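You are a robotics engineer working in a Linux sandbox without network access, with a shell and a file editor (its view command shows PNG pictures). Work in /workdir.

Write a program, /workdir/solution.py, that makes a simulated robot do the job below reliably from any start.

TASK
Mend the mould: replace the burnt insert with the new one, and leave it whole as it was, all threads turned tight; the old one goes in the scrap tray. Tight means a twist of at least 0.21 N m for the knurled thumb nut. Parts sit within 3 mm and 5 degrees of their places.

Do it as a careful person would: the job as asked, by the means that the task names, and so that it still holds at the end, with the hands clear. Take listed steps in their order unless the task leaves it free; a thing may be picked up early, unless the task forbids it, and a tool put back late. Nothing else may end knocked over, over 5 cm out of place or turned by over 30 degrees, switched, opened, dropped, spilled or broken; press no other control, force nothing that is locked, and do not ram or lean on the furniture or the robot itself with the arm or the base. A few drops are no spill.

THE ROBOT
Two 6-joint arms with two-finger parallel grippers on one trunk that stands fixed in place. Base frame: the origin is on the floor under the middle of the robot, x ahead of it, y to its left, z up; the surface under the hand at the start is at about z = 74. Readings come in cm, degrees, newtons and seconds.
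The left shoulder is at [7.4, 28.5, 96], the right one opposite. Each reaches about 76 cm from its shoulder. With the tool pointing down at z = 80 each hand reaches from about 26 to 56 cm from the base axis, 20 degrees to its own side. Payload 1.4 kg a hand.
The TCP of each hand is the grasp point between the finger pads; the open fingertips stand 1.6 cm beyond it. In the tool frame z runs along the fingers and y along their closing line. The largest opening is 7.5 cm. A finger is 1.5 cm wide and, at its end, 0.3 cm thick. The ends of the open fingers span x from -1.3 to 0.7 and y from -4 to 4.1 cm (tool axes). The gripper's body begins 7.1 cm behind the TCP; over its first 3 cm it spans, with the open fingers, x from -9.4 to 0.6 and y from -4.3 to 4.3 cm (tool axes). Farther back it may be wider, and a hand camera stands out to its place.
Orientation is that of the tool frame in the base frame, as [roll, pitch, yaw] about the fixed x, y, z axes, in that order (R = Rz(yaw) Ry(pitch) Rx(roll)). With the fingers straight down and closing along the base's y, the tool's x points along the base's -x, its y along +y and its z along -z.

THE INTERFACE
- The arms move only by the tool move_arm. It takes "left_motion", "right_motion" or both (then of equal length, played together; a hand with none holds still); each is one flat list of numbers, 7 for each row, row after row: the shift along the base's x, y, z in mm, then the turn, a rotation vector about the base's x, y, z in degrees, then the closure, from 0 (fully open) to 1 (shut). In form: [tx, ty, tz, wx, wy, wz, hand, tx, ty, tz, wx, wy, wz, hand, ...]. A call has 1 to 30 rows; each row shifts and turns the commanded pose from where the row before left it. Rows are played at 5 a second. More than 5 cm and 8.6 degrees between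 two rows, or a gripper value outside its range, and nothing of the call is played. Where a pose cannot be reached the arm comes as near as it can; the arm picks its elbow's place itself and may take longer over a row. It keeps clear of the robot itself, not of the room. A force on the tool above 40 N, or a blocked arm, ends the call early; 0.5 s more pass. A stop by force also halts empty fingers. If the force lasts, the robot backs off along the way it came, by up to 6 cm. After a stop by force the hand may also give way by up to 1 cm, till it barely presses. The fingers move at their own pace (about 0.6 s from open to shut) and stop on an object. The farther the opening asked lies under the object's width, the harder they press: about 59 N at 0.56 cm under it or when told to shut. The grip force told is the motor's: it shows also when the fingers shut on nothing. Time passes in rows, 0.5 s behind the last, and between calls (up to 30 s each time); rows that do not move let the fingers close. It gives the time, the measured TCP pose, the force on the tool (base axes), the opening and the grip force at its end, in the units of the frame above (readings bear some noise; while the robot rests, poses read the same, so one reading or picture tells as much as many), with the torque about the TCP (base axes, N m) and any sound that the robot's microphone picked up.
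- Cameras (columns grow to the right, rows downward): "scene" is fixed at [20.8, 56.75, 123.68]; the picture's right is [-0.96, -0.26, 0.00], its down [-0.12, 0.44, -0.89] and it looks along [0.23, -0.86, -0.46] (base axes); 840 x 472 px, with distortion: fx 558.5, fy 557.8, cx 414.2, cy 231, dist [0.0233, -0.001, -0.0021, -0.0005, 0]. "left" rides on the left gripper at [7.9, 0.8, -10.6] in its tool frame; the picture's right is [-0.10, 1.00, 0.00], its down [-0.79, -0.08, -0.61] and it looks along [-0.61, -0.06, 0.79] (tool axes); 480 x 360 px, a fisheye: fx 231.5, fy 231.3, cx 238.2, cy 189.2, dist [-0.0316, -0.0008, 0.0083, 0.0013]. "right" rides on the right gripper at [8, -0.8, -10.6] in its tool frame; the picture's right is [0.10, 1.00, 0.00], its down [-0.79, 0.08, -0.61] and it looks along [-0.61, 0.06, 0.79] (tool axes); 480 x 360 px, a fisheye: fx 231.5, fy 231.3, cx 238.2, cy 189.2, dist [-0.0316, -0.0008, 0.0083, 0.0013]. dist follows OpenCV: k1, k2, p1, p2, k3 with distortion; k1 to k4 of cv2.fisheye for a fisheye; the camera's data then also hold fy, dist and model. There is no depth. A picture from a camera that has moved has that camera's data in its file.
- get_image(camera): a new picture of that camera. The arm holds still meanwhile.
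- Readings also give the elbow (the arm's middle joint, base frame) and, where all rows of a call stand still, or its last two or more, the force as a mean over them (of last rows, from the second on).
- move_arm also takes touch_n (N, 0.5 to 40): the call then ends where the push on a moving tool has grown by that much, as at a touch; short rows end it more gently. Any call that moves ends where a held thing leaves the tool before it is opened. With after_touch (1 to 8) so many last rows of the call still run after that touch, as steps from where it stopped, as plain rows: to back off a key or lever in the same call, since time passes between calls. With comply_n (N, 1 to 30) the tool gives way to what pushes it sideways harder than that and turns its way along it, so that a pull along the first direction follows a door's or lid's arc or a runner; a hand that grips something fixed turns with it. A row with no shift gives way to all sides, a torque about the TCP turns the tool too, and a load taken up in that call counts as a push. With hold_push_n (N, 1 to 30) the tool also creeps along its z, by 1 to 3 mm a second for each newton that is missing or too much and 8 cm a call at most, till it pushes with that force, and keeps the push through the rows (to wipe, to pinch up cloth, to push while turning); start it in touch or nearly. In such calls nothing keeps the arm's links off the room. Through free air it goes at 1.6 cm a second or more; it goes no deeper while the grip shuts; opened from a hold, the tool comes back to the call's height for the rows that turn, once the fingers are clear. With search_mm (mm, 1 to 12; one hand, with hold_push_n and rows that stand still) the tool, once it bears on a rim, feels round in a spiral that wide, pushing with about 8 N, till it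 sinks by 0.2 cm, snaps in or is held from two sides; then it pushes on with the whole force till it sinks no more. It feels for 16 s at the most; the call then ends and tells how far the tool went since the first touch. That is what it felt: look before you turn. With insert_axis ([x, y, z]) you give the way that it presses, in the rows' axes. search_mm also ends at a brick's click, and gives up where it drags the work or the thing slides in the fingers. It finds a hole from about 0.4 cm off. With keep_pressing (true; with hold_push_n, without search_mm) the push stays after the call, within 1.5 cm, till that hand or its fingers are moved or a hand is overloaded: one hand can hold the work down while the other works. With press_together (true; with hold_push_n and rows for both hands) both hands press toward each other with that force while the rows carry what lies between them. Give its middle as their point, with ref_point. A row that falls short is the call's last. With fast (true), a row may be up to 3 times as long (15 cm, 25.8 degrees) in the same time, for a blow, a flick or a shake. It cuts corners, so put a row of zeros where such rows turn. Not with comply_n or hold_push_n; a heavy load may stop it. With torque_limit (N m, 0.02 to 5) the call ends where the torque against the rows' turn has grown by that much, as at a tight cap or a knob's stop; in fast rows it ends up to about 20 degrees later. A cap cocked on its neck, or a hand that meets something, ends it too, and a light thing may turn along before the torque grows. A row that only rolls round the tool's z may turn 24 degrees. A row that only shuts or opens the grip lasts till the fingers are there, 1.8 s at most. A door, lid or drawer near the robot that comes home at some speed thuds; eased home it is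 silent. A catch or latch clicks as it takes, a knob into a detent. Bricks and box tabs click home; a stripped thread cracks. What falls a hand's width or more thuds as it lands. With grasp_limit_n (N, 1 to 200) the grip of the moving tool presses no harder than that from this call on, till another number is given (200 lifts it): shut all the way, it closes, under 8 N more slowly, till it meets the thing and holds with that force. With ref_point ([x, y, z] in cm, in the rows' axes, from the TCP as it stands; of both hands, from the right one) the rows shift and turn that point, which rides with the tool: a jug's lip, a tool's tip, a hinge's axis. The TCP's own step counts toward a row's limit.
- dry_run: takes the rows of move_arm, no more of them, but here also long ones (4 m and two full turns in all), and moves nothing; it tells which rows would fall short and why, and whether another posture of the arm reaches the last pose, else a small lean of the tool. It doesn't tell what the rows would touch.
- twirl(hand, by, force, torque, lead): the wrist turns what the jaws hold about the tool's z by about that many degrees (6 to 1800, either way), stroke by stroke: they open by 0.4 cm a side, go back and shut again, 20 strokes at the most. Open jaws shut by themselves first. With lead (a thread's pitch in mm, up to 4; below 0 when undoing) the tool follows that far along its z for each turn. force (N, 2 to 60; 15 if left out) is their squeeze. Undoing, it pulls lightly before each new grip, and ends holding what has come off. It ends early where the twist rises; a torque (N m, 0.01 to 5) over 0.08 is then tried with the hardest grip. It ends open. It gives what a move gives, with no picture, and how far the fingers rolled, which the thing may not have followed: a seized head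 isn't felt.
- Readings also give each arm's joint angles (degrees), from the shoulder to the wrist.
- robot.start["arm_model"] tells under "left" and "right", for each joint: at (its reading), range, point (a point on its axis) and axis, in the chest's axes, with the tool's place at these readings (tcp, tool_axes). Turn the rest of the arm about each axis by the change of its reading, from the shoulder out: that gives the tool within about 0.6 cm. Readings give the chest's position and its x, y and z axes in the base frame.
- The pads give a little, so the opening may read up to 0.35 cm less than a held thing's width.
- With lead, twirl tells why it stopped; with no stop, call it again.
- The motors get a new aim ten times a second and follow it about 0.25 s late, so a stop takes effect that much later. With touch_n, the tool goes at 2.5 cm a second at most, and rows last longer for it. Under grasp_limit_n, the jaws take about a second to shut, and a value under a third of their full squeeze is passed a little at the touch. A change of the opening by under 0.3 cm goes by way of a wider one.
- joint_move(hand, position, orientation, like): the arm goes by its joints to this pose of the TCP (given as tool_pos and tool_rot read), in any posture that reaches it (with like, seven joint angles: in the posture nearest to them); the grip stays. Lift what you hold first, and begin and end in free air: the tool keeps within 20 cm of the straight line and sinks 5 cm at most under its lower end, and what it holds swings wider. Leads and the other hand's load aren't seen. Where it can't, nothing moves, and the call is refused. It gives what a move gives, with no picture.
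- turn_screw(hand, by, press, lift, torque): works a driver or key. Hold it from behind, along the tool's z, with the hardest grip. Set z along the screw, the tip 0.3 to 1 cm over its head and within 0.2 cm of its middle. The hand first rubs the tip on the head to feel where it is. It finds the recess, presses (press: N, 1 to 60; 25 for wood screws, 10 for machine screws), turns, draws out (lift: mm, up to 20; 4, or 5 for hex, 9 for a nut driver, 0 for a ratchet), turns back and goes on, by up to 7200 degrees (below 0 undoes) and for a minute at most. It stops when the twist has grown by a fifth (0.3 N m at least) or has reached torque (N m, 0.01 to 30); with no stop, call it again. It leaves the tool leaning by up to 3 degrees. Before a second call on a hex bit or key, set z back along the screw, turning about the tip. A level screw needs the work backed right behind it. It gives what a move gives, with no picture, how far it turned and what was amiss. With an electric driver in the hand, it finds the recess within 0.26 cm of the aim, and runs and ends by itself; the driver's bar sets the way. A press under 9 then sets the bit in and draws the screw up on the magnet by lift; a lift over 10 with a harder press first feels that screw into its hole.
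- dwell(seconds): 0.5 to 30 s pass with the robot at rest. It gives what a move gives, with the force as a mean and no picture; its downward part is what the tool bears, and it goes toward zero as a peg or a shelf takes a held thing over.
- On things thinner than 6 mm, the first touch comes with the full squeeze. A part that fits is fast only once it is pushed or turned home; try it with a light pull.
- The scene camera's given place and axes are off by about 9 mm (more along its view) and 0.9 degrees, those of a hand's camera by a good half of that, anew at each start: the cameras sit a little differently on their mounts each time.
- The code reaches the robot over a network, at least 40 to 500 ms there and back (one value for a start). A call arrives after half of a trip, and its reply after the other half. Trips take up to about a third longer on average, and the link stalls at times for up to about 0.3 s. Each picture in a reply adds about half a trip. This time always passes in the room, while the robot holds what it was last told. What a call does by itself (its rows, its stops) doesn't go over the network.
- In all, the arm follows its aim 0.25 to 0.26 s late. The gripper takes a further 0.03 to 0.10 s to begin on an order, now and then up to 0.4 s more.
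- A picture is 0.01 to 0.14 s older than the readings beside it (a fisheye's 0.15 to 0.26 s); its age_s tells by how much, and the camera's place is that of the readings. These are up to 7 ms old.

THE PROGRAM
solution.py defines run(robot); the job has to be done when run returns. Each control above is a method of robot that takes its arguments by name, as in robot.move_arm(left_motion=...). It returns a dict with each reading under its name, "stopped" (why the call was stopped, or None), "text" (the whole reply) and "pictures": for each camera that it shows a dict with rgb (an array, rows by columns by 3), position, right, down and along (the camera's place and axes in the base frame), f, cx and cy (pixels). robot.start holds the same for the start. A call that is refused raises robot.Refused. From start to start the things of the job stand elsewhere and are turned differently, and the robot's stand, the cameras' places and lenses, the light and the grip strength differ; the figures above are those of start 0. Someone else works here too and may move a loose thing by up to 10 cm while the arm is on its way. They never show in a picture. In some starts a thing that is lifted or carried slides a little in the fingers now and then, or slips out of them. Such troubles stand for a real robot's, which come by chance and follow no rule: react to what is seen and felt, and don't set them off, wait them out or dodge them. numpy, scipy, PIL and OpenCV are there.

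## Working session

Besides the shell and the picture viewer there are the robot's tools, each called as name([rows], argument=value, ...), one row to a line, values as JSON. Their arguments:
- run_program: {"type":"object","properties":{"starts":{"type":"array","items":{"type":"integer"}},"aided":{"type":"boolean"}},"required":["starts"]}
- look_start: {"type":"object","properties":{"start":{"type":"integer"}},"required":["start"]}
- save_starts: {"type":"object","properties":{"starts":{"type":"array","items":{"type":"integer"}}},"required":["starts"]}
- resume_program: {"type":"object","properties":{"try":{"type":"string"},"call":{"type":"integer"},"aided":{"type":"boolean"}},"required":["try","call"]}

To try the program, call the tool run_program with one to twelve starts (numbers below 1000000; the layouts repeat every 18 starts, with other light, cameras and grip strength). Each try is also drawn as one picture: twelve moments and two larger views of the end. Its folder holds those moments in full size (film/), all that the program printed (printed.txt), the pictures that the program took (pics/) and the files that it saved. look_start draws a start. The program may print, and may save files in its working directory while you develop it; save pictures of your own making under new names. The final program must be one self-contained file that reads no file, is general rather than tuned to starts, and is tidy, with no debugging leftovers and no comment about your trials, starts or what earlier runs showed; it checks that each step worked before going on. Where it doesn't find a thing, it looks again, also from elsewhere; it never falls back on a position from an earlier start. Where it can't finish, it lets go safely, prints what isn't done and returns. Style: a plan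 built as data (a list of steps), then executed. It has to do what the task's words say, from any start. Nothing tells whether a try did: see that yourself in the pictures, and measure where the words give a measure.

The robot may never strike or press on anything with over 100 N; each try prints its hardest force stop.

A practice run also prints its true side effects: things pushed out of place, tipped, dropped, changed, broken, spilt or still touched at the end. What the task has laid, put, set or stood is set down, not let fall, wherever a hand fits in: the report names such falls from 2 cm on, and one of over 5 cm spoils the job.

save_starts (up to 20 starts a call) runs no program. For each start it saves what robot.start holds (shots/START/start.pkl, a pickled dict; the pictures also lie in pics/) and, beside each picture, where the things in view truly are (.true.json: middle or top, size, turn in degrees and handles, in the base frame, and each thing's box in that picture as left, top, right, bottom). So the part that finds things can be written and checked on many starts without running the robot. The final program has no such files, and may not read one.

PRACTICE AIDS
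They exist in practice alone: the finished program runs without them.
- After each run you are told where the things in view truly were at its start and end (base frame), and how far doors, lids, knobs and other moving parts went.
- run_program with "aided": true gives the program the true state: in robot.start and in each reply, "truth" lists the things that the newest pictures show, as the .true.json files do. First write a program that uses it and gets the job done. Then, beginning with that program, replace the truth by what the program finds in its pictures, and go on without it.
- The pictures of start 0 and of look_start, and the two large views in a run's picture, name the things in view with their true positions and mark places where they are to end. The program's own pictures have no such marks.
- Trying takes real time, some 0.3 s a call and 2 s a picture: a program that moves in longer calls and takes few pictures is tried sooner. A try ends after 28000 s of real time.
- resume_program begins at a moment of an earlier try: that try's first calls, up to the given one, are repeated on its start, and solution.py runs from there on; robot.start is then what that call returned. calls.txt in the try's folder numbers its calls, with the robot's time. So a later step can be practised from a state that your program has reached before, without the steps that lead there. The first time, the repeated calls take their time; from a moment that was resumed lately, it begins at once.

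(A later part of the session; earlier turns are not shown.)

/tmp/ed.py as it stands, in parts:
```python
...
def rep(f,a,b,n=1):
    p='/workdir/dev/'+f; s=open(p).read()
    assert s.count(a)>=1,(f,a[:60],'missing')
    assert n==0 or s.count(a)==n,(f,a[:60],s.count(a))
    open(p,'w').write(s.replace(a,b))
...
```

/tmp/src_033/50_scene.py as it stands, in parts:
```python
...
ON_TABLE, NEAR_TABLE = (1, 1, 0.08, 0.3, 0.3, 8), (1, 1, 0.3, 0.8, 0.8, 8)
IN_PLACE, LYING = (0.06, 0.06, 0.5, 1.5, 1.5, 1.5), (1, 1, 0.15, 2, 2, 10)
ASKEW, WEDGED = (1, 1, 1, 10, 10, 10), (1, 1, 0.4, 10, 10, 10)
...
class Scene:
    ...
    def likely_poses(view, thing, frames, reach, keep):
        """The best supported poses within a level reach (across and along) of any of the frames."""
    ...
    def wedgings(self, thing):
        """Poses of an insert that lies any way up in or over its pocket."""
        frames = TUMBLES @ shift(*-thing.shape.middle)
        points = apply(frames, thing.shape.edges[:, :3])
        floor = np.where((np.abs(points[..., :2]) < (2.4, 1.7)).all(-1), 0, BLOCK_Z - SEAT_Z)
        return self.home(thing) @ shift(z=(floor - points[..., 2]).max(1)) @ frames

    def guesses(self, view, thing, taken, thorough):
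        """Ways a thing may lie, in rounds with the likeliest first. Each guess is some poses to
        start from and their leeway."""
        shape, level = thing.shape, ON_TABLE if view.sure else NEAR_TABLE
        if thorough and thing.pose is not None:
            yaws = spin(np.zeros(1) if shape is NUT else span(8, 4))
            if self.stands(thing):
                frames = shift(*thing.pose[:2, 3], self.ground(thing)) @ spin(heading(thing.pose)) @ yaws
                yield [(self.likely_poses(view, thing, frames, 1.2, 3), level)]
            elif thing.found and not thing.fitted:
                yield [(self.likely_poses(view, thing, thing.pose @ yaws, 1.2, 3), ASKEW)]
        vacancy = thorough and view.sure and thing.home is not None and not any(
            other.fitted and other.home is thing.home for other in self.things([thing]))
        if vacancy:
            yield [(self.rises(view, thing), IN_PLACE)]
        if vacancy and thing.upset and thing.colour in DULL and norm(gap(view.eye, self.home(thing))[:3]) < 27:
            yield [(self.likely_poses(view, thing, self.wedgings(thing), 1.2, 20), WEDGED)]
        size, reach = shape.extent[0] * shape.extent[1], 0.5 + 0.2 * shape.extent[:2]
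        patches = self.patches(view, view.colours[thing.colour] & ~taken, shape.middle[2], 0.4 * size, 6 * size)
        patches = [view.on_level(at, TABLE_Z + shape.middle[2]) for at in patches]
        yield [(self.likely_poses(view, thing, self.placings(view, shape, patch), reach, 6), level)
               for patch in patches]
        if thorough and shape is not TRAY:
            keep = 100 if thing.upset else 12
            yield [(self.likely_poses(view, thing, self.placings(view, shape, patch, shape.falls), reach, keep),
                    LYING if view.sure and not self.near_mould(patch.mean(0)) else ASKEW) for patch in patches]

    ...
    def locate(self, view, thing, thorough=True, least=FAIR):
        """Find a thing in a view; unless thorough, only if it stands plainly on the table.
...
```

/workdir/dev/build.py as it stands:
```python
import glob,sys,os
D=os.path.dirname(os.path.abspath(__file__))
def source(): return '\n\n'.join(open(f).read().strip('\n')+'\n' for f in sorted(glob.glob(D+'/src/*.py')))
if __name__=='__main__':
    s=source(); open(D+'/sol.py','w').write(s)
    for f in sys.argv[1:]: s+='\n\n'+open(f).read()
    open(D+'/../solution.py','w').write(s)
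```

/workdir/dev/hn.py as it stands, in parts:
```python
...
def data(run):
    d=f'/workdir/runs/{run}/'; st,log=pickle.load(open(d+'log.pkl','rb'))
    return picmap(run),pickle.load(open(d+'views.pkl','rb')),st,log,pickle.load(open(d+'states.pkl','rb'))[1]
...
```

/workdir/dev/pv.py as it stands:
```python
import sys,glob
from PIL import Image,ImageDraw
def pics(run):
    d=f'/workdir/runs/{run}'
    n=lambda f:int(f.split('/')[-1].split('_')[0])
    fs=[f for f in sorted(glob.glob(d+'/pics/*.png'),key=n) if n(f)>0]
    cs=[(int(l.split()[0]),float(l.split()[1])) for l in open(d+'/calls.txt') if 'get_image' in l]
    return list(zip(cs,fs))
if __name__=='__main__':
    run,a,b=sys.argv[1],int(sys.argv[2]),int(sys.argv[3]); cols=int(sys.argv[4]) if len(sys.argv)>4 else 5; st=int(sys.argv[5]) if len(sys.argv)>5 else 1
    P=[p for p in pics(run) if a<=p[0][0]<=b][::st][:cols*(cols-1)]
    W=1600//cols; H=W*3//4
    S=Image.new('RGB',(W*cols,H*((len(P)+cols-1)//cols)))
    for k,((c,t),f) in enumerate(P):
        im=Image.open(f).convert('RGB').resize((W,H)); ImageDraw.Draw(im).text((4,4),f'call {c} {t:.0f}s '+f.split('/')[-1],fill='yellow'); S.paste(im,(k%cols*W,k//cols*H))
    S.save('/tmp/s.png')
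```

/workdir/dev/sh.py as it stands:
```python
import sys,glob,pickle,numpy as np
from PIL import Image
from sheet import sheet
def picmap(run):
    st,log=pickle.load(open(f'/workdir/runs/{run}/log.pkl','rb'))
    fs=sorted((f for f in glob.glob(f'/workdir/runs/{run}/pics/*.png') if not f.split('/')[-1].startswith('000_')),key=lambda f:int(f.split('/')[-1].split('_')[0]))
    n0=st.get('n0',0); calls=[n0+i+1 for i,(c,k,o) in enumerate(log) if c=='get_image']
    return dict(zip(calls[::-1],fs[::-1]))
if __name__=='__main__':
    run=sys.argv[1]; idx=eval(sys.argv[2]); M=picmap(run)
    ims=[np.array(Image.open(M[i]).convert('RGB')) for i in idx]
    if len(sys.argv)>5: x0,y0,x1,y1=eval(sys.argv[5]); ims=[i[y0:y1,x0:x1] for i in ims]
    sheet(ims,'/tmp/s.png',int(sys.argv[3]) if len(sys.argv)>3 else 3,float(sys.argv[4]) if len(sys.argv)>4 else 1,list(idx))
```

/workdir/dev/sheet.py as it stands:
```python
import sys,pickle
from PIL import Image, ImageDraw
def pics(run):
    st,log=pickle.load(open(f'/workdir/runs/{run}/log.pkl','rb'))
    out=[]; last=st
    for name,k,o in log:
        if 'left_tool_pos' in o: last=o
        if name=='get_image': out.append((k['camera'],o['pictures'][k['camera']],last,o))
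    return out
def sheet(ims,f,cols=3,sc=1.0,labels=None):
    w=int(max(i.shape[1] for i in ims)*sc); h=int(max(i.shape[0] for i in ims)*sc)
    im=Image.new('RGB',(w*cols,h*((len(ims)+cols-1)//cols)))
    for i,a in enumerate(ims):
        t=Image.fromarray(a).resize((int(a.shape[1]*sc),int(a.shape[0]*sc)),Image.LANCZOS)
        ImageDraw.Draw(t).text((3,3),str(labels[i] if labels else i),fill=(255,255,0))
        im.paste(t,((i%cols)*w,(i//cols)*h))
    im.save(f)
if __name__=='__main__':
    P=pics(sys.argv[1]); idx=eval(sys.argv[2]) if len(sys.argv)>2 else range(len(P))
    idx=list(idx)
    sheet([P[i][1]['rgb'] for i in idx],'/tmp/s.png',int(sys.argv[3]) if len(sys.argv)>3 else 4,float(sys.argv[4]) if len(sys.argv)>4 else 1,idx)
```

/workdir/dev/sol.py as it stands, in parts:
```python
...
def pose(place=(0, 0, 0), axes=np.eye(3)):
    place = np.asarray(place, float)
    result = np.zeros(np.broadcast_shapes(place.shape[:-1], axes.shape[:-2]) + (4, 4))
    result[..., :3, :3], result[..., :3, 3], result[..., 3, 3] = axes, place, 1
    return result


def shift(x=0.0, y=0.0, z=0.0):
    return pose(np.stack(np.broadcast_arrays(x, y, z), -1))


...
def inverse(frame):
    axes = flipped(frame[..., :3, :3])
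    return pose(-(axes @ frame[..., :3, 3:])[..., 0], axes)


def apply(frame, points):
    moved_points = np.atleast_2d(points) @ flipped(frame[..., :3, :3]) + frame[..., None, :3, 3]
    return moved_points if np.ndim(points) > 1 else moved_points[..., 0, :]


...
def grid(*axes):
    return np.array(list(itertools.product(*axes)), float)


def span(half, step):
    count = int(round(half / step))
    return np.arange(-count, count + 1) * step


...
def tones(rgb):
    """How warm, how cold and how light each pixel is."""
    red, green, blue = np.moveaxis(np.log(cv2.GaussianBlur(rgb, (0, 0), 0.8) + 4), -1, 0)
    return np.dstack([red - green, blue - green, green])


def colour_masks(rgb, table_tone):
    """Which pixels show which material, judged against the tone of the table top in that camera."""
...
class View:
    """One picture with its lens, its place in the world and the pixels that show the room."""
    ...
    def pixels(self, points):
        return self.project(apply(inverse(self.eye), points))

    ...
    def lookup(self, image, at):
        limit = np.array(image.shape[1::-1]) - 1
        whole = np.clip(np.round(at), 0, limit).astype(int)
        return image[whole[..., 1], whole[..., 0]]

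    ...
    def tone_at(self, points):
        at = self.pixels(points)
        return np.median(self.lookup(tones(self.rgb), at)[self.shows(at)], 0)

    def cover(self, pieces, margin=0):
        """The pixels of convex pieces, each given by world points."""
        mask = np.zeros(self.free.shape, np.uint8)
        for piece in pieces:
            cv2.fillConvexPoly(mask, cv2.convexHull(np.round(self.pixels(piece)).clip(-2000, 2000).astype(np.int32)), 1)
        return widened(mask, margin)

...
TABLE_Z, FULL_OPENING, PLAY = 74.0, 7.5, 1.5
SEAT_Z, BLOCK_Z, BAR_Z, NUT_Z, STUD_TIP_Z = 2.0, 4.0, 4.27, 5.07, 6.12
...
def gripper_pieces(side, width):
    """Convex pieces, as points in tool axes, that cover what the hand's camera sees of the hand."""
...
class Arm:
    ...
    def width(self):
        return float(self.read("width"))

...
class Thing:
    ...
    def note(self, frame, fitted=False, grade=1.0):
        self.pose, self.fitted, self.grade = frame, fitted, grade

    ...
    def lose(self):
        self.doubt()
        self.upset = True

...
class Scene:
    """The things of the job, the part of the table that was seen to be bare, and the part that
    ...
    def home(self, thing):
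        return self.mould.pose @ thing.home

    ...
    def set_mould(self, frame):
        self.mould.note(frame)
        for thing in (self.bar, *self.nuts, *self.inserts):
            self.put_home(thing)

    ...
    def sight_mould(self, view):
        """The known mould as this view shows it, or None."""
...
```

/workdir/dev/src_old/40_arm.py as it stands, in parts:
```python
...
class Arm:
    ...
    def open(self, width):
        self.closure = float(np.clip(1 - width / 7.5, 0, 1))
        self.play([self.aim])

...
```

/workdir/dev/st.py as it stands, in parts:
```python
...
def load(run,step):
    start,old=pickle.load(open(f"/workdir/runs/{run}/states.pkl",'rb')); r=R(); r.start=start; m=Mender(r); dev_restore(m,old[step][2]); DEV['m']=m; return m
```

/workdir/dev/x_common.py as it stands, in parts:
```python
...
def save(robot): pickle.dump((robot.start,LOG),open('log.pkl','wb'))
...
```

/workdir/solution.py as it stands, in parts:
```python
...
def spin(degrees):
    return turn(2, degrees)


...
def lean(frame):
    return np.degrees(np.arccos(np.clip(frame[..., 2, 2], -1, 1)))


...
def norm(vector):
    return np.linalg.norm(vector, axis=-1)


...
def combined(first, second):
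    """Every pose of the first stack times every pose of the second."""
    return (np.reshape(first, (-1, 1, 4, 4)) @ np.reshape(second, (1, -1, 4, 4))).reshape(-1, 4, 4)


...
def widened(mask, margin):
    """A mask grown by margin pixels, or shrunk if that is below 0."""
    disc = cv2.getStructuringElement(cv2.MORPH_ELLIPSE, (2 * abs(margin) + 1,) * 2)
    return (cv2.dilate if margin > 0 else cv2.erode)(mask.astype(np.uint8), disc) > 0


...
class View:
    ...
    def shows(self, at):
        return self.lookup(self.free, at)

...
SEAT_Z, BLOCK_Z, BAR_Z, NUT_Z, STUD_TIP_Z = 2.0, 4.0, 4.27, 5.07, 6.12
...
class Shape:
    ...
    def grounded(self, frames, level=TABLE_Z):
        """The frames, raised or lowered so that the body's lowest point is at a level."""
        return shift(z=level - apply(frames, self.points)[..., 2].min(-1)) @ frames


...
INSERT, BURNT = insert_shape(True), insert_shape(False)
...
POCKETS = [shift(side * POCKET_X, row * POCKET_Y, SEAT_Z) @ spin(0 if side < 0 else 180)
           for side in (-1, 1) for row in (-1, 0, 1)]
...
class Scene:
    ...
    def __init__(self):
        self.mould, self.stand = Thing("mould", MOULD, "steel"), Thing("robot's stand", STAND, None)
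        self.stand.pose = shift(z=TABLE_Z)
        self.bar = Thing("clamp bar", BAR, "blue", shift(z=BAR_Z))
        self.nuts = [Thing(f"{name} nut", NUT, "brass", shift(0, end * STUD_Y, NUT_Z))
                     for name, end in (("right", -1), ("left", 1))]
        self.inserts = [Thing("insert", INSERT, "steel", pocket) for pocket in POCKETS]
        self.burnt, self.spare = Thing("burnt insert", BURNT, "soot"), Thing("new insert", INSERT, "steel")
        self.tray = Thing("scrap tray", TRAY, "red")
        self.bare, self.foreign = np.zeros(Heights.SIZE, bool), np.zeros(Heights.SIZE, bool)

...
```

View /tmp/s.png

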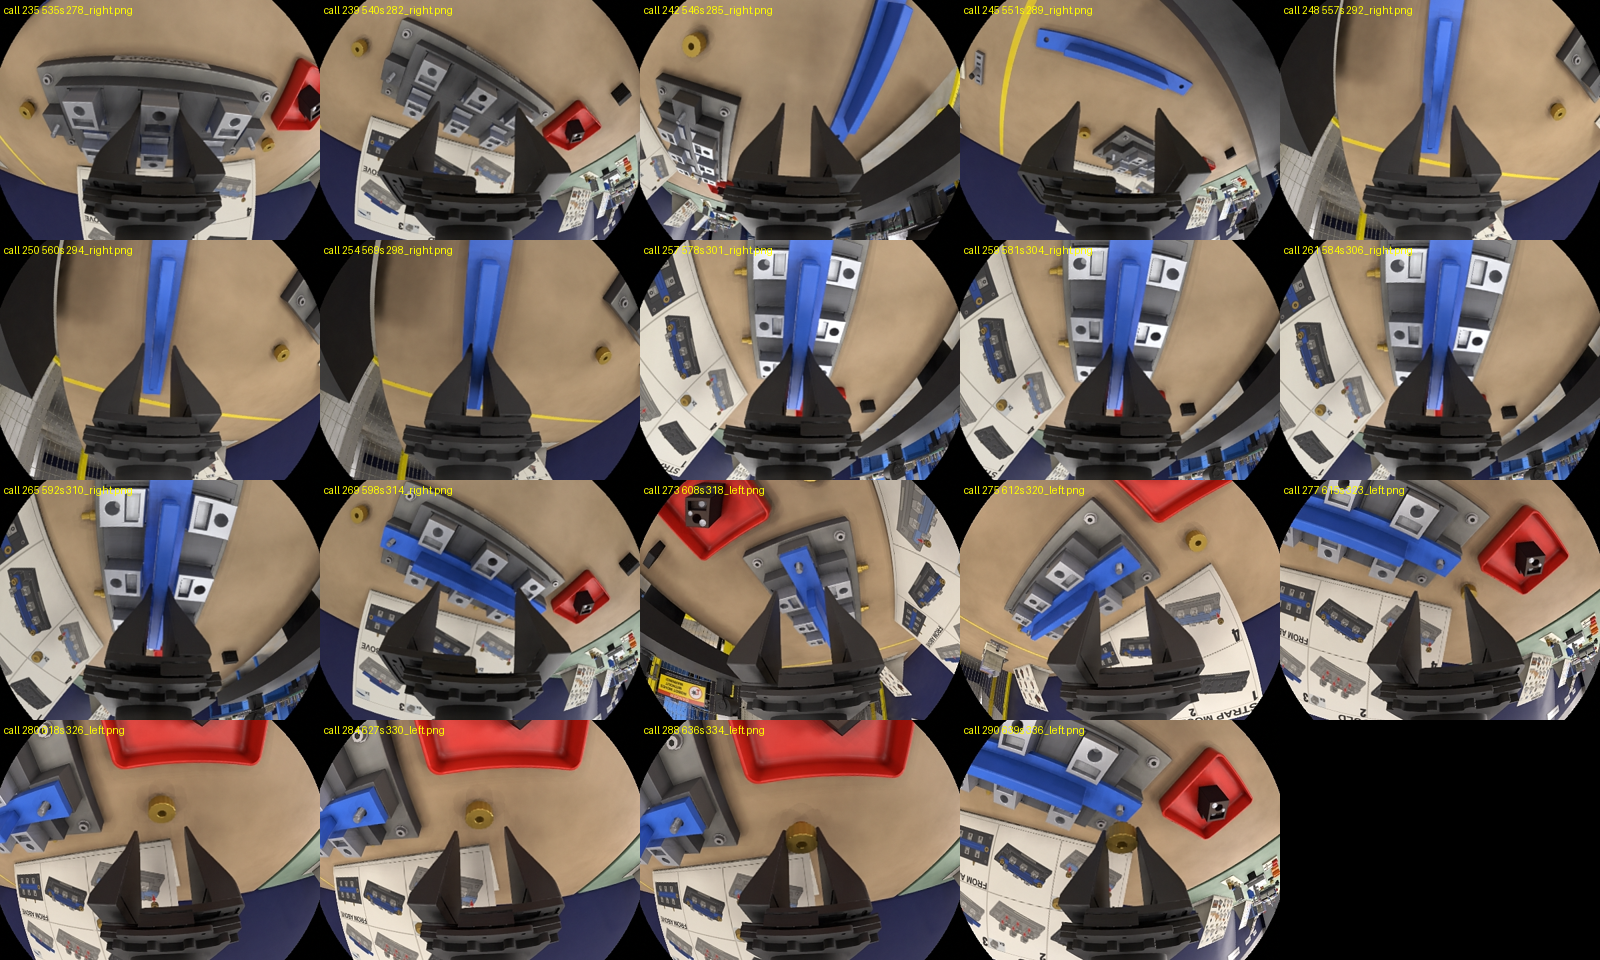

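```bash
cd /workdir/dev; cat v3.py | head -40; cat > off.py <<'E'
# offline views from a plain run's pictures
import json,glob,numpy as np,cv2,time
from PIL import Image
from sol import *
from pv import pics
np.set_printoptions(precision=2,suppress=True,linewidth=200)
def picture(f):
    d=json.load(open(f[:-4]+'.json')); d['rgb']=np.asarray(Image.open(f).convert('RGB')); return d
MOUNT={s:pose(p,np.linalg.svd(np.c_[r,d,a])[0]@np.linalg.svd(np.c_[r,d,a])[2]) for s,p,r,d,a in(('left',[7.9,.8,-10.6],[-.1,1,0],[-.79,-.08,-.61],[-.61,-.06,.79]),('right',[8,-.8,-10.6],[.1,1,0],[-.79,.08,-.61],[-.61,.06,.79]))}
def views(run,calls,scene,width=7.5):
    P=dict((c,f) for (c,t),f in pics(run)); tone={}
    for s in('left','right'):
        tone[s]=View(picture(f'/workdir/runs/{run}/pics/000_{s}.png')).tone_at(grid(np.arange(20,34),span(36,1),[TABLE_Z]))
    for c in calls:
        if c not in P: continue
        s='left' if 'left' in P[c] else 'right'; v=View(picture(P[c])); v.colours=colour_masks(v.rgb,tone[s]); v.tone=tone[s]; v.raw=v.rgb.copy()
        v.rgb*=np.exp(5-tone[s][2]); tool=v.eye@inverse(MOUNT[s])
        w=width.get(c,7.5) if isinstance(width,dict) else width
        v.free&=~v.cover([apply(tool,p) for p in gripper_pieces(s,w)],4)
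        fit=scene.sight_mould(v); v.sure=fit is not None
        if fit: v.eye=scene.mould.pose@inverse(fit.pose)@v.eye
        yield c,v
def opened(x,y):
    sc=Scene(); sc.set_mould(shift(x,y,TABLE_Z)); sc.burnt.home=sc.spare.home=sc.inserts.pop(1).home
    for t in(sc.bar,*sc.nuts): t.note(None,grade=0.0)
    sc.burnt.pose=sc.home(sc.burnt)@shift(z=3.6); sc.burnt.lose()
    return sc
E
cat > o1.py <<'E'
from off import *
sc=opened(47.5,-2); out=[]
for c,v in views('034_start1033',[203,205,221,232,244,246,248,250],sc,{232:4.7}):
    at=v.pixels(apply(sc.mould.pose,np.array([[-3,1,5.]])))[0].astype(int); x0,y0=np.clip(at[0]-80,0,320),np.clip(at[1]-60,0,240)
    light=tones(v.raw)[...,2]-v.tone[2]; light-=np.median(light[v.colours['table']])
    top=v.pixels(apply(sc.mould.pose,grid(span(5.5,.5),span(11,.5),[BLOCK_Z])))
    print(c,v.sure,'block light pct',np.percentile(v.lookup(light,top),[3,10,25,50,75,90]))
    col=cv2.applyColorMap(np.clip((light+2.6)/3*255,0,255).astype(np.uint8),cv2.COLORMAP_TURBO)[...,::-1]
    out.append(np.hstack([cv2.resize(i[y0:y0+120,x0:x0+160],(400,300),interpolation=cv2.INTER_CUBIC) for i in(np.clip(255*(v.rgb/255)**.6,0,255).astype(np.uint8),col)]))
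Image.fromarray(np.vstack([np.hstack(out[i:i+2]) for i in range(0,8,2)])).save('/tmp/s.png')
E
python3 o1.py
```

```text
from hn import *
ims=[]
run=sys.argv[1]
for c in eval(sys.argv[2]):
    sc,v,arm,T=setup(run,c); im=v.rgb.astype(np.uint8); ims.append(im)
    m=np.zeros_like(im)
    for k,col in dict(table=(200,170,120),red=(255,0,0),blue=(0,0,255),brass=(255,255,0),steel=(180,180,180),soot=(60,60,60)).items(): m[v.colours[k]]=col
    m[~v.free]//=3; ims.append(m)
sheet(ims,'/tmp/s.png',4,1,list(range(len(ims))))
203 True block light pct [-1.72 -0.98 -0.61 -0.47 -0.35 -0.01]
205 True block light pct [-1.55 -0.89 -0.51 -0.31  0.15  0.35]
221 True block light pct [-1.39 -0.68 -0.47 -0.32 -0.07  0.2 ]
232 True block light pct [-1.91 -1.33 -0.77 -0.56 -0.4  -0.05]
244 True block light pct [-1.41 -1.28 -0.75 -0.48 -0.36 -0.04]
246 True block light pct [-1.5  -1.29 -0.62 -0.48 -0.35 -0.01]
248 True block light pct [-1.25 -0.9  -0.53 -0.34  0.07  0.26]
250 True block light pct [-1.37 -1.03 -0.69 -0.35 -0.26  0.04]
```

View /tmp/s.png

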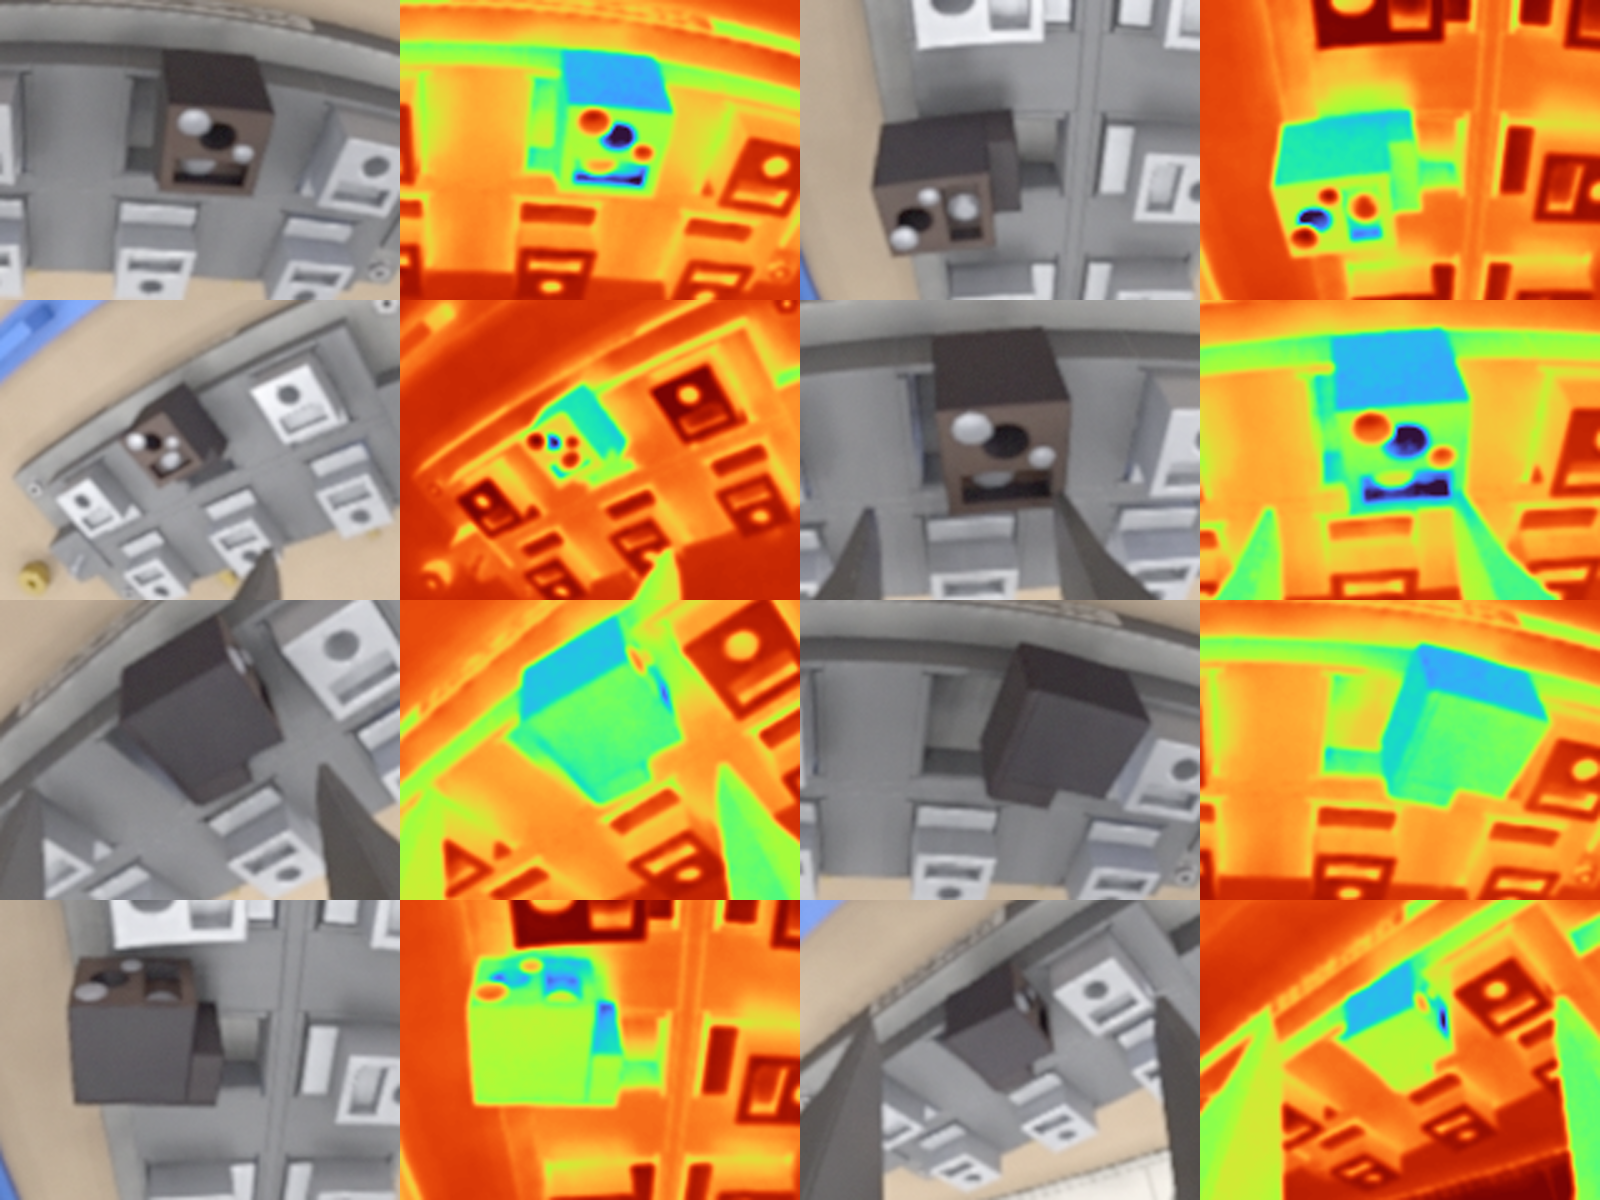

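```bash
cd /workdir/dev; cat > /tmp/e.py <<'E'
from ed import *
rep('50_scene.py','''    def guesses(self, view, thing, taken, thorough):''','''    def perches(self, thing):
        """Poses of an insert that lies any way up on top of the block, round about its pocket."""
        shape = thing.shape
        turns = combined(spin(np.arange(0, 360, 15)), [np.eye(4), *shape.falls]) @ shift(*-shape.middle)
        places = shift(*grid((-1.3, 1.3), (-3.6, -1.2, 1.2, 3.6)).T)
        return self.home(thing) @ combined(places, shape.grounded(turns, BLOCK_Z - SEAT_Z))

    def guesses(self, view, thing, taken, thorough):''')
rep('50_scene.py','''            yield [(self.likely_poses(view, thing, self.wedgings(thing), 1.2, 20), WEDGED)]
''','''            yield [(self.likely_poses(view, thing, frames, reach, 20), WEDGED)
                   for frames, reach in ((self.wedgings(thing), 1.2), (self.perches(thing), 1.5))]
''')
E
cat ed.py | head -20; PYTHONPATH=.:$PYTHONPATH python3 /tmp/e.py; python3 build.py; cp solution_033.py ../solution.py
cat > o2.py <<'E'
from off import *
import sys
KIND={ON_TABLE:'T',NEAR_TABLE:'N',IN_PLACE:'P',ASKEW:'A',LYING:'L',WEDGED:'W'}
_bf=Scene.best_fit; LOG=[]
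def bf(s,view,thing,starts,sigma,taken):
    r=_bf(s,view,thing,starts,sigma,taken); LOG.append(f"{KIND[sigma]}{r[0]:.2f}"); return r
Scene.best_fit=bf
sc=opened(47.5,-2); out=[]
for c,v in views('034_start1033',eval(sys.argv[1]),sc,{232:4.7,236:4.7,240:4.7}):
    b=sc.burnt; b.pose=sc.home(b)@shift(z=3.6); b.lose(); LOG.clear(); t=time.time(); r=sc.locate(v,b,least=.5)
    print(c,v.sure,r,f"{b.grade:.2f}",apply(b.pose,BURNT.middle),f"lean {lean(b.pose):.0f} x {b.pose[:3,0]} z {b.pose[:3,2]}",' '.join(LOG),f"{time.time()-t:.1f}s",flush=True)
E
python3 o2.py "[201,203,205,207,210,221,232,236]" > /tmp/a.txt 2>&1 & python3 o2.py "[244,246,248,250,253,259,261,263,265,269]" > /tmp/b.txt 2>&1; wait; cat /tmp/a.txt /tmp/b.txt | cut -c1-220
```

```text
import sys
def rep(f,a,b,n=1):
    p='/workdir/dev/'+f; s=open(p).read()
    assert s.count(a)>=1,(f,a[:60],'missing')
    assert n==0 or s.count(a)==n,(f,a[:60],s.count(a))
    open(p,'w').write(s.replace(a,b))
def between(f,a,b,new):
    p='/workdir/dev/'+f; s=open(p).read()
    i=s.index(a); j=s.index(b,i+1) if b else len(s)
    open(p,'w').write(s[:i]+new+s[j:])
201 True False 0.00 [44.4 -2.  81.6] lean 0 x [1. 0. 0.] z [0. 0. 1.] P0.00 T0.24 T0.21 L0.41 L0.31 3.9s
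203 True True 0.71 [43.28 -0.95 79.29] lean 13 x [ 0.97  0.1  -0.21] z [ 0.22 -0.04  0.98] P0.66 W0.79 T0.15 L0.18 2.9s
205 True True 0.69 [43.36 -1.63 79.48] lean 149 x [-0.05  0.86 -0.51] z [ 0.04 -0.51 -0.86] P0.00 W0.79 1.1s
207 True True 0.65 [44.33 -2.15 78.14] lean 3 x [1.   0.01 0.02] z [-0.02 -0.05  1.  ] P0.66 T0.12 T0.16 T0.14 T0.20 T0.18 L0.37 L0.18 L0.19 L0.27 L0.27 9.5s
210 True True 0.69 [44.31 -2.03 78.11] lean 3 x [ 1.   -0.    0.04] z [-0.04 -0.01  1.  ] P0.70 T0.67 T0.00 T0.19 L0.76 L0.22 L0.21 4.8s
221 True False 0.00 [44.4 -2.  81.6] lean 0 x [1. 0. 0.] z [0. 0. 1.] P0.00 T0.00 L0.28 1.6s
232 True True 0.72 [43.   -1.31 79.35] lean 133 x [0.69 0.03 0.73] z [ 0.73  0.02 -0.69] P0.64 W0.83 T0.20 T0.17 L0.25 L0.19 4.1s
236 True True 0.76 [42.54 -1.28 79.32] lean 88 x [-0.04 -0.01 -1.  ] z [-1.   -0.04  0.04] P0.67 W0.85 T0.17 T0.14 L0.21 L0.19 4.2s
244 True True 0.60 [43.16 -0.54 79.4 ] lean 59 x [ 0.02 -0.52 -0.86] z [ 0.06 -0.85  0.52] P0.00 W0.69 T0.36 T0.24 L0.33 L0.28 4.3s
246 True True 0.69 [43.97 -1.85 80.03] lean 92 x [ 0.69  0.06 -0.72] z [ 0.05 -1.   -0.04] P0.64 W0.79 T0.00 T0.14 L0.25 L0.15 5.0s
248 True True 0.75 [43.48 -0.73 79.08] lean 48 x [ 0.06 -0.68 -0.74] z [-0.08 -0.74  0.67] P0.00 W0.84 1.3s
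250 True False 0.00 [44.4 -2.  81.6] lean 0 x [1. 0. 0.] z [0. 0. 1.] P0.00 T0.43 T0.15 T0.15 T0.18 L0.55 L0.22 L0.23 L0.24 8.2s
253 True True 0.65 [25.86 21.94 76.22] lean 93 x [-0.01  0.05  1.  ] z [-0.01  1.   -0.05] P0.00 T0.65 T0.00 T0.00 T0.19 L0.78 L0.25 L0.23 L0.20 6.2s
259 True True 0.62 [44.47 -2.04 78.28] lean 2 x [ 1.   -0.01 -0.02] z [ 0.02 -0.02  1.  ] P0.63 T0.00 T0.46 T0.29 L0.21 L0.62 L0.29 4.1s
261 True False 0.00 [44.4 -2.  81.6] lean 0 x [1. 0. 0.] z [0. 0. 1.] P0.00 T0.17 L0.20 1.9s
263 True True 0.68 [45.23 -2.72 78.6 ] lean 47 x [-0.68 -0.05  0.73] z [ 0.73 -0.04  0.68] P0.00 W0.76 T0.25 T0.76 L0.25 L0.77 5.0s
265 True True 0.78 [44.5  -2.7  79.76] lean 92 x [ 0.04 -0.31  0.95] z [ 1.    0.02 -0.04] P0.00 W0.88 T0.46 T0.00 T0.00 T0.00 L0.58 L0.49 L0.29 L0.61 7.6s
269 True True 0.61 [45.29 -2.48 78.17] lean 89 x [-0.02  0.01  1.  ] z [ 1.   -0.04  0.02] P0.00 W0.71 T0.00 L0.34 2.9sTraceback (most recent call last):
  File "/tmp/e.py", line 2, in <module>
    rep('50_scene.py','''    def guesses(self, view, thing, taken, thorough):''','''    def perches(self, thing):
    ~~~^^^^^^^^^^^^^^^^^^^^^^^^^^^^^^^^^^^^^^^^^^^^^^^^^^^^^^^^^^^^^^^^^^^^^^^^^^^^^^^^^^^^^^^^^^^^^^^^^^^^^^^^^^
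            """Poses of an insert that lies any way up on top of the block, round about its pocket."""
            ^^^^^^^^^^^^^^^^^^^^^^^^^^^^^^^^^^^^^^^^^^^^^^^^^^^^^^^^^^^^^^^^^^^^^^^^^^^^^^^^^^^^^^^^^^
    ...<4 lines>...
    
    
        def guesses(self, view, thing, taken, thorough):''')
        ^^^^^^^^^^^^^^^^^^^^^^^^^^^^^^^^^^^^^^^^^^^^^^^^^^^^
  File "/tmp/ed.py", line 3, in rep
    p='/workdir/dev/'+f; s=open(p).read()
                           ~~~~^^^
FileNotFoundError: [Errno 2] No such file or directory: '/workdir/dev/50_scene.py'
```

```bash
cd /workdir/dev; sed -i "s#rep('50_scene.py'#rep('src/50_scene.py'#" /tmp/e.py; PYTHONPATH=.:$PYTHONPATH python3 /tmp/e.py; python3 build.py; cp solution_033.py ../solution.py
python3 o2.py "[201,203,205,207,210,221,232,236]" > /tmp/a.txt 2>&1 & python3 o2.py "[244,246,248,250,253,259,261,263,265,269]" > /tmp/b.txt 2>&1; wait; cat /tmp/a.txt /tmp/b.txt | cut -c1-220
```

```text
201 True False 0.00 [44.4 -2.  81.6] lean 0 x [1. 0. 0.] z [0. 0. 1.] P0.00 T0.24 T0.21 L0.41 L0.31 2.4s
203 True True 0.75 [42.64 -1.61 79.2 ] lean 176 x [ 0.04 -1.   -0.05] z [-0.06  0.05 -1.  ] P0.66 W0.79 W0.87 T0.15 L0.18 4.7s
205 True True 0.85 [42.67 -1.44 79.94] lean 1 x [ 1.    0.06 -0.  ] z [0.   0.01 1.  ] P0.00 W0.79 W0.93 3.3s
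207 True True 0.63 [44.33 -2.15 78.14] lean 3 x [1.   0.01 0.02] z [-0.02 -0.05  1.  ] P0.64 T0.00 T0.17 T0.14 T0.20 T0.18 L0.37 L0.18 L0.19 L0.27 L0.27 6.4s
210 True True 0.69 [44.31 -2.03 78.11] lean 3 x [ 1.   -0.    0.04] z [-0.04 -0.01  1.  ] P0.70 T0.66 T0.00 T0.19 L0.78 L0.20 L0.21 4.3s
221 True False 0.00 [44.4 -2.  81.6] lean 0 x [1. 0. 0.] z [0. 0. 1.] P0.00 T0.00 L0.28 1.2s
232 True True 0.81 [42.84 -1.32 79.97] lean 2 x [1.   0.03 0.03] z [-0.03  0.02  1.  ] P0.64 W0.83 W0.88 T0.20 T0.17 L0.25 L0.19 6.1s
236 True True 0.78 [42.85 -1.29 79.93] lean 2 x [1.   0.03 0.03] z [-0.03  0.01  1.  ] P0.67 W0.85 W0.86 T0.17 T0.14 L0.21 L0.19 7.0s
244 True True 0.77 [42.91  0.41 79.37] lean 91 x [ 0.99 -0.12  0.01] z [ 0.12  0.99 -0.02] P0.00 W0.69 W0.87 T0.36 T0.24 L0.33 L0.28 5.3s
246 True True 0.83 [42.88  0.57 79.44] lean 90 x [ 0.99 -0.11  0.  ] z [0.11 0.99 0.01] P0.64 W0.79 W0.93 T0.00 T0.14 L0.25 L0.15 6.3s
248 True True 0.81 [42.71  0.38 79.48] lean 89 x [ 0.99 -0.11  0.  ] z [0.11 0.99 0.01] P0.00 W0.82 W0.90 3.3s
250 True False 0.00 [44.4 -2.  81.6] lean 0 x [1. 0. 0.] z [0. 0. 1.] P0.00 T0.44 T0.15 T0.15 T0.18 L0.52 L0.21 L0.23 L0.24 6.3s
253 True True 0.65 [25.86 21.94 76.22] lean 93 x [-0.01  0.05  1.  ] z [-0.01  1.   -0.05] P0.00 T0.65 T0.00 T0.00 T0.19 L0.78 L0.25 L0.23 L0.20 6.3s
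259 True True 0.62 [44.47 -2.04 78.28] lean 2 x [ 1.   -0.01 -0.02] z [ 0.02 -0.02  1.  ] P0.63 T0.00 T0.46 T0.29 L0.21 L0.62 L0.29 3.9s
261 True False 0.00 [44.4 -2.  81.6] lean 0 x [1. 0. 0.] z [0. 0. 1.] P0.00 T0.17 L0.20 1.2s
263 True True 0.83 [42.83  0.63 79.45] lean 89 x [ 0.99 -0.12 -0.01] z [0.12 0.99 0.02] P0.00 W0.76 W0.93 T0.25 T0.76 L0.25 L0.77 6.6s
265 True True 0.80 [42.61  0.7  79.43] lean 95 x [ 1.   -0.06 -0.07] z [ 0.06  0.99 -0.09] P0.00 W0.89 W0.89 T0.46 T0.35 T0.00 T0.00 L0.59 L0.52 L0.29 L0.61 10.4s
269 True True 0.78 [42.94  0.6  79.5 ] lean 89 x [ 0.99 -0.11  0.01] z [0.11 0.99 0.02] P0.00 W0.66 W0.87 T0.00 L0.34 6.1s
```

```bash
cd /workdir/dev; cat hn.py | head -50; ls ../runs | grep -E "^0(25|28|30|32)" | wc -l; ls ../runs/032_start370
```

```text
"""offline harness: setup(run,call) -> scene with the poses known then, view (gripper masked), truth in the scene's frame"""
import build,sys,pickle,json,time,glob,functools; exec(build.source())
from sh import picmap
from PIL import Image
from sheet import sheet
np.set_printoptions(precision=2,suppress=True,linewidth=200)
@functools.lru_cache(2)
def data(run):
    d=f'/workdir/runs/{run}/'; st,log=pickle.load(open(d+'log.pkl','rb'))
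    return picmap(run),pickle.load(open(d+'views.pkl','rb')),st,log,pickle.load(open(d+'states.pkl','rb'))[1]
NAMES={'right nut':'knurled thumb nut','left nut':'knurled thumb nut','new insert':'insert'}
class A: pass
def setup(run,c):
    M,views,st,log,states=data(run); j=json.load(open(M[c][:-4]+'.json')); j['rgb']=np.array(Image.open(M[c]).convert('RGB')); v=View(j)
    v.eye,poses=views[c][:2]; side=log[c-1][1]['camera']; S=states[max(states)][2]; arm=A(); arm.side=side; arm.mount=S['arms'][side=='left'][0]; arm.tool=v.eye@inverse(arm.mount)
    r=next(o for _,_,o in log[c-1::-1] if side+'_width' in o); arm.width=r[side+'_width']; arm.force=r[side+'_grip_force']
    tone=View(st['pictures'][side]).tone_at(grid(np.arange(20, 34), span(36, 1), [TABLE_Z])); v.colours=colour_masks(v.rgb,tone); v.rgb*=np.exp(5-tone[2])
    v.free&=~v.cover([apply(arm.tool,p) for p in gripper_pieces(side,arm.width)],1)
    sc=Scene(); P=dict(poses)
    if 'mould' not in P: return None
    sc.set_mould(P['mould']); sc.burnt.home=sc.spare.home=sc.inserts.pop(1).home
    for t in(sc.bar,*sc.nuts,sc.burnt,sc.spare,sc.tray):
        t.pose=None; t.doubt()
        if t.name in P: t.note(P[t.name],t.home is not None and norm(gap(P[t.name],sc.home(t))[:2])<.02)
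    sc.bare=S['bare']
    fit=sc.sight_mould(v); v.sure=fit is not None; v.fit=fit
    back=sc.mould.pose@inverse(S['M']); T=[]
    for t in log[c-1][2].get('truth',[]):
        if 'centre' in t: T.append(dict(t,at=apply(back,np.array(t['centre'],float))))
    return sc,v,arm,T
def err(t,T):
    p=apply(t.pose,t.shape.middle); c=[x for x in T if x['name']==NAMES.get(t.name,t.name)]
    if not c: return None,None
    x=min(c,key=lambda x:norm(x['at']-p)); return p-x['at'],x
def draw(v,things,k=1,box=None):
    im=cv2.resize(v.rgb.astype(np.uint8),None,fx=k,fy=k,interpolation=cv2.INTER_CUBIC)
    for t in things:
        for p in v.pixels(moved(t.pose,t.shape.visible(t.pose,v.eye[:3,3]))[:,:3]): cv2.circle(im,tuple(np.round((p+.5)*k-.5).astype(int).tolist()),1,(255,0,255),-1)
    return im
LAST=[]
_bf=Scene.best_fit
def bf(s,v,t,st,sig,tk):
    r=_bf(s,v,t,st,sig,tk); LAST.append(({ON_TABLE:'T',NEAR_TABLE:'N',IN_PLACE:'P',ASKEW:'A',LYING:'L',WEDGED:'W'}[sig],round(float(r[0]),2))); return r
Scene.best_fit=bf
48
calls.txt
film
film.png
log.pkl
pics
printed.txt
solution.py
states.pkl
trace.txt
views.pkl
```

```bash
cd /workdir/dev; cat > o3.py <<'E'
from hn import *
runs=sorted(d.split('/')[-1] for d in glob.glob('/workdir/runs/0[23][0258]_start*') if d.split('/')[-1][:3] in('025','028','030','032'))[int(sys.argv[1])::2]
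for run in runs:
    try: M,views,st,log,states=data(run)
    except Exception as e: continue
    B=[];K=[];N=[];F=[]
    for c in sorted(views)[20:]:
        if c not in M: continue
        eye,poses=views[c][:2]; P=dict(poses)
        if 'burnt insert' not in P or 'mould' not in P or norm(P['burnt insert'][:3,3]-eye[:3,3])>27: continue
        if len(B)>14: break
        side=log[c-1][1]['camera']; j=json.load(open(M[c][:-4]+'.json')); j['rgb']=np.array(Image.open(M[c]).convert('RGB')); v=View(j); v.eye=eye
        if 'clamp bar' in P and norm(P['clamp bar'][:2,3]-P['mould'][:2,3])<3: continue
        tone=View(st['pictures'][side]).tone_at(grid(np.arange(20, 34), span(36, 1), [TABLE_Z])); col=colour_masks(v.rgb,tone)
        tool=eye@inverse(states[max(states)][2]['arms'][side=='left'][0]); r=next(o for _,_,o in log[c-1::-1] if side+'_width' in o)
        v.free&=~v.cover([apply(tool,p) for p in gripper_pieces(side,r[side+'_width'])],3)
        light=tones(v.rgb)[...,2]-tone[2]; light-=np.median(light[col['table']])
        T=P['burnt insert']
        if norm(T[:3,3]-apply(P['mould']@POCKETS[1],np.zeros(3)))<2.5 and T[2,3]<76.5: continue
        m=widened(v.cover(apply(T,BURNT.pieces)),-2)&v.free
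        if m.sum()>150: B.append(light[m])
        at=v.pixels(apply(P['mould'],grid(span(5,.25),[*span(1,.25)-3.75,*span(1,.25)+3.75],[BLOCK_Z]))); at=at[v.shows(at)&~v.lookup(v.cover(apply(T,BURNT.pieces),2),at)]
        if len(at)>100: K.append(v.lookup(light,at))
    if B and K: print(run,len(B),'burnt',np.percentile(np.concatenate(B),[25,50,75,90]),'worst view q75',f"{max(np.percentile(b,75) for b in B):.2f}",'block',np.percentile(np.concatenate(K),[10,25,50,75]),'darkest median',f"{min(np.median(k) for k in K):.2f}",flush=True)
E
python3 o3.py 0 > /tmp/a.txt 2>&1 & python3 o3.py 1 > /tmp/b.txt 2>&1; wait; sort /tmp/a.txt /tmp/b.txt | cut -c1-200 | head -50; cp solution_033.py ../solution.py
```

```text
025_start324 15 burnt [-1.27 -1.11 -1.01 -0.96] worst view q75 -0.93 block [-0.62 -0.55 -0.45 -0.36] darkest median -0.58
025_start325 15 burnt [-1.88 -1.79 -1.56 -1.11] worst view q75 -1.01 block [-0.69 -0.58 -0.48 -0.35] darkest median -0.59
025_start326 12 burnt [-1.92 -1.74 -1.52 -1.32] worst view q75 -1.03 block [-0.59 -0.42 -0.3  -0.05] darkest median -0.61
025_start327 15 burnt [-1.75 -1.6  -1.3  -0.93] worst view q75 -0.81 block [-0.56 -0.22 -0.12  0.07] darkest median -0.60
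025_start328 14 burnt [-2.04 -1.92 -1.5  -0.87] worst view q75 -0.42 block [-0.47 -0.33 -0.28 -0.17] darkest median -0.54
025_start329 15 burnt [-1.68 -1.34 -0.94 -0.71] worst view q75 -0.71 block [-0.36 -0.23 -0.17 -0.11] darkest median -0.52
025_start330 5 burnt [-2.   -1.8  -1.32 -0.83] worst view q75 -0.90 block [-0.6  -0.54 -0.38 -0.27] darkest median -0.54
025_start331 8 burnt [-1.9  -1.73 -1.35 -0.85] worst view q75 -0.90 block [-0.59 -0.55 -0.45 -0.22] darkest median -0.55
025_start332 11 burnt [-1.84 -1.69 -1.24 -0.95] worst view q75 -0.93 block [-0.58 -0.49 -0.23 -0.16] darkest median -0.56
025_start333 11 burnt [-1.9  -1.7  -1.4  -1.06] worst view q75 -0.99 block [-0.6  -0.46 -0.28 -0.07] darkest median -0.58
025_start335 15 burnt [-1.8  -1.46 -1.06 -0.61] worst view q75 -0.51 block [-0.38 -0.32 -0.25 -0.2 ] darkest median -0.49
028_start358 4 burnt [-1.97 -1.81 -1.74 -0.96] worst view q75 -1.09 block [-0.68 -0.65 -0.6  -0.54] darkest median -0.60
028_start359 13 burnt [-2.01 -1.87 -1.37 -0.94] worst view q75 -0.96 block [-0.37 -0.25 -0.17 -0.11] darkest median -0.60
028_start360 4 burnt [-1.95 -1.81 -1.42 -0.81] worst view q75 -0.88 block [-0.56 -0.29 -0.26 -0.22] darkest median -0.58
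028_start361 4 burnt [-2.01 -1.87 -1.8  -1.14] worst view q75 -1.23 block [-0.64 -0.6  -0.56 -0.52] darkest median -0.56
028_start362 7 burnt [-1.96 -1.78 -1.27 -0.9 ] worst view q75 -0.87 block [-0.56 -0.4  -0.31 -0.19] darkest median -0.54
028_start363 10 burnt [-1.86 -1.6  -1.36 -1.11] worst view q75 -0.97 block [-0.39 -0.29 -0.19 -0.1 ] darkest median -0.61
028_start364 5 burnt [-1.81 -1.76 -1.45 -0.93] worst view q75 -1.04 block [-0.6  -0.51 -0.32 -0.24] darkest median -0.54
028_start365 4 burnt [-1.97 -1.82 -1.71 -0.83] worst view q75 -0.93 block [-0.63 -0.6  -0.54 -0.49] darkest median -0.54
028_start366 4 burnt [-1.68 -1.41 -1.36 -1.09] worst view q75 -1.08 block [-0.6  -0.57 -0.51 -0.34] darkest median -0.55
028_start367 15 burnt [-1.55 -1.32 -1.06 -0.8 ] worst view q75 -0.96 block [-0.69 -0.55 -0.43 -0.31] darkest median -0.59
028_start368 12 burnt [-1.86 -1.66 -1.46 -1.04] worst view q75 -0.92 block [-0.57 -0.34 -0.26 -0.09] darkest median -0.57
028_start369 9 burnt [-1.69 -1.4  -1.28 -0.94] worst view q75 -1.03 block [-0.65 -0.6  -0.47 -0.16] darkest median -0.60
030_start340 7 burnt [-2.01 -1.74 -1.55 -0.94] worst view q75 -0.97 block [-0.59 -0.4  -0.13 -0.03] darkest median -0.57
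030_start370 15 burnt [-1.74 -1.   -0.88 -0.82] worst view q75 -0.81 block [-0.47 -0.38 -0.21 -0.14] darkest median -0.66
030_start371 11 burnt [-1.72 -1.5  -1.24 -0.99] worst view q75 -0.92 block [-0.61 -0.51 -0.29 -0.22] darkest median -0.59
030_start372 4 burnt [-2.09 -1.93 -1.86 -1.1 ] worst view q75 -1.19 block [-0.66 -0.62 -0.58 -0.53] darkest median -0.58
030_start373 4 burnt [-1.99 -1.86 -1.54 -1.13] worst view q75 -1.13 block [-0.64 -0.6  -0.57 -0.53] darkest median -0.57
030_start374 7 burnt [-1.84 -1.75 -1.35 -1.  ] worst view q75 -0.99 block [-0.62 -0.5  -0.36 -0.31] darkest median -0.59
030_start375 10 burnt [-1.94 -1.85 -1.35 -0.89] worst view q75 -0.96 block [-0.6  -0.35 -0.28 -0.24] darkest median -0.60
030_start376 9 burnt [-1.97 -1.84 -1.33 -0.85] worst view q75 -0.77 block [-0.54 -0.36 -0.27 -0.24] darkest median -0.53
030_start377 9 burnt [-1.93 -1.68 -1.39 -1.12] worst view q75 -1.06 block [-0.4  -0.29 -0.22 -0.12] darkest median -0.59
030_start378 4 burnt [-1.9  -1.77 -1.41 -0.91] worst view q75 -0.95 block [-0.56 -0.3  -0.26 -0.22] darkest median -0.58
030_start379 4 burnt [-2.12 -1.95 -1.84 -1.15] worst view q75 -1.17 block [-0.69 -0.65 -0.6  -0.55] darkest median -0.60
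030_start380 4 burnt [-1.92 -1.84 -1.56 -0.83] worst view q75 -0.89 block [-0.64 -0.6  -0.53 -0.49] darkest median -0.53
032_start370 6 burnt [-1.94 -1.8  -1.2  -0.77] worst view q75 -0.90 block [-0.61 -0.55 -0.31 -0.25] darkest median -0.56
032_start375 8 burnt [-1.98 -1.86 -1.43 -0.98] worst view q75 -1.13 block [-0.6  -0.37 -0.28 -0.24] darkest median -0.60
032_start376 7 burnt [-2.09 -1.97 -1.58 -1.09] worst view q75 -1.22 block [-0.48 -0.31 -0.26 -0.23] darkest median -0.52
032_start379 5 burnt [-2.1  -1.94 -1.67 -0.98] worst view q75 -0.99 block [-0.69 -0.66 -0.6  -0.54] darkest median -0.60
032_start381 15 burnt [-1.84 -1.61 -1.32 -0.99] worst view q75 -0.80 block [-0.45 -0.34 -0.3  -0.19] darkest median -0.59
032_start382 4 burnt [-2.06 -1.88 -1.68 -0.79] worst view q75 -0.88 block [-0.65 -0.61 -0.53 -0.47] darkest median -0.53
032_start383 4 burnt [-1.92 -1.77 -1.67 -1.04] worst view q75 -1.09 block [-0.61 -0.58 -0.52 -0.48] darkest median -0.52
032_start384 4 burnt [-1.71 -1.39 -1.33 -1.05] worst view q75 -1.07 block [-0.61 -0.57 -0.5  -0.4 ] darkest median -0.53
032_start385 4 burnt [-2.01 -1.87 -1.55 -1.13] worst view q75 -1.16 block [-0.62 -0.58 -0.55 -0.51] darkest median -0.55
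032_start386 9 burnt [-1.87 -1.64 -1.55 -1.13] worst view q75 -1.17 block [-0.6  -0.54 -0.3  -0.17] darkest median -0.55
032_start387 10 burnt [-1.88 -1.76 -1.25 -0.96] worst view q75 -0.99 block [-0.59 -0.33 -0.24  0.05] darkest median -0.60
032_start388 4 burnt [-1.98 -1.83 -1.76 -1.25] worst view q75 -1.31 block [-0.52 -0.4  -0.36 -0.32] darkest median -0.56
```

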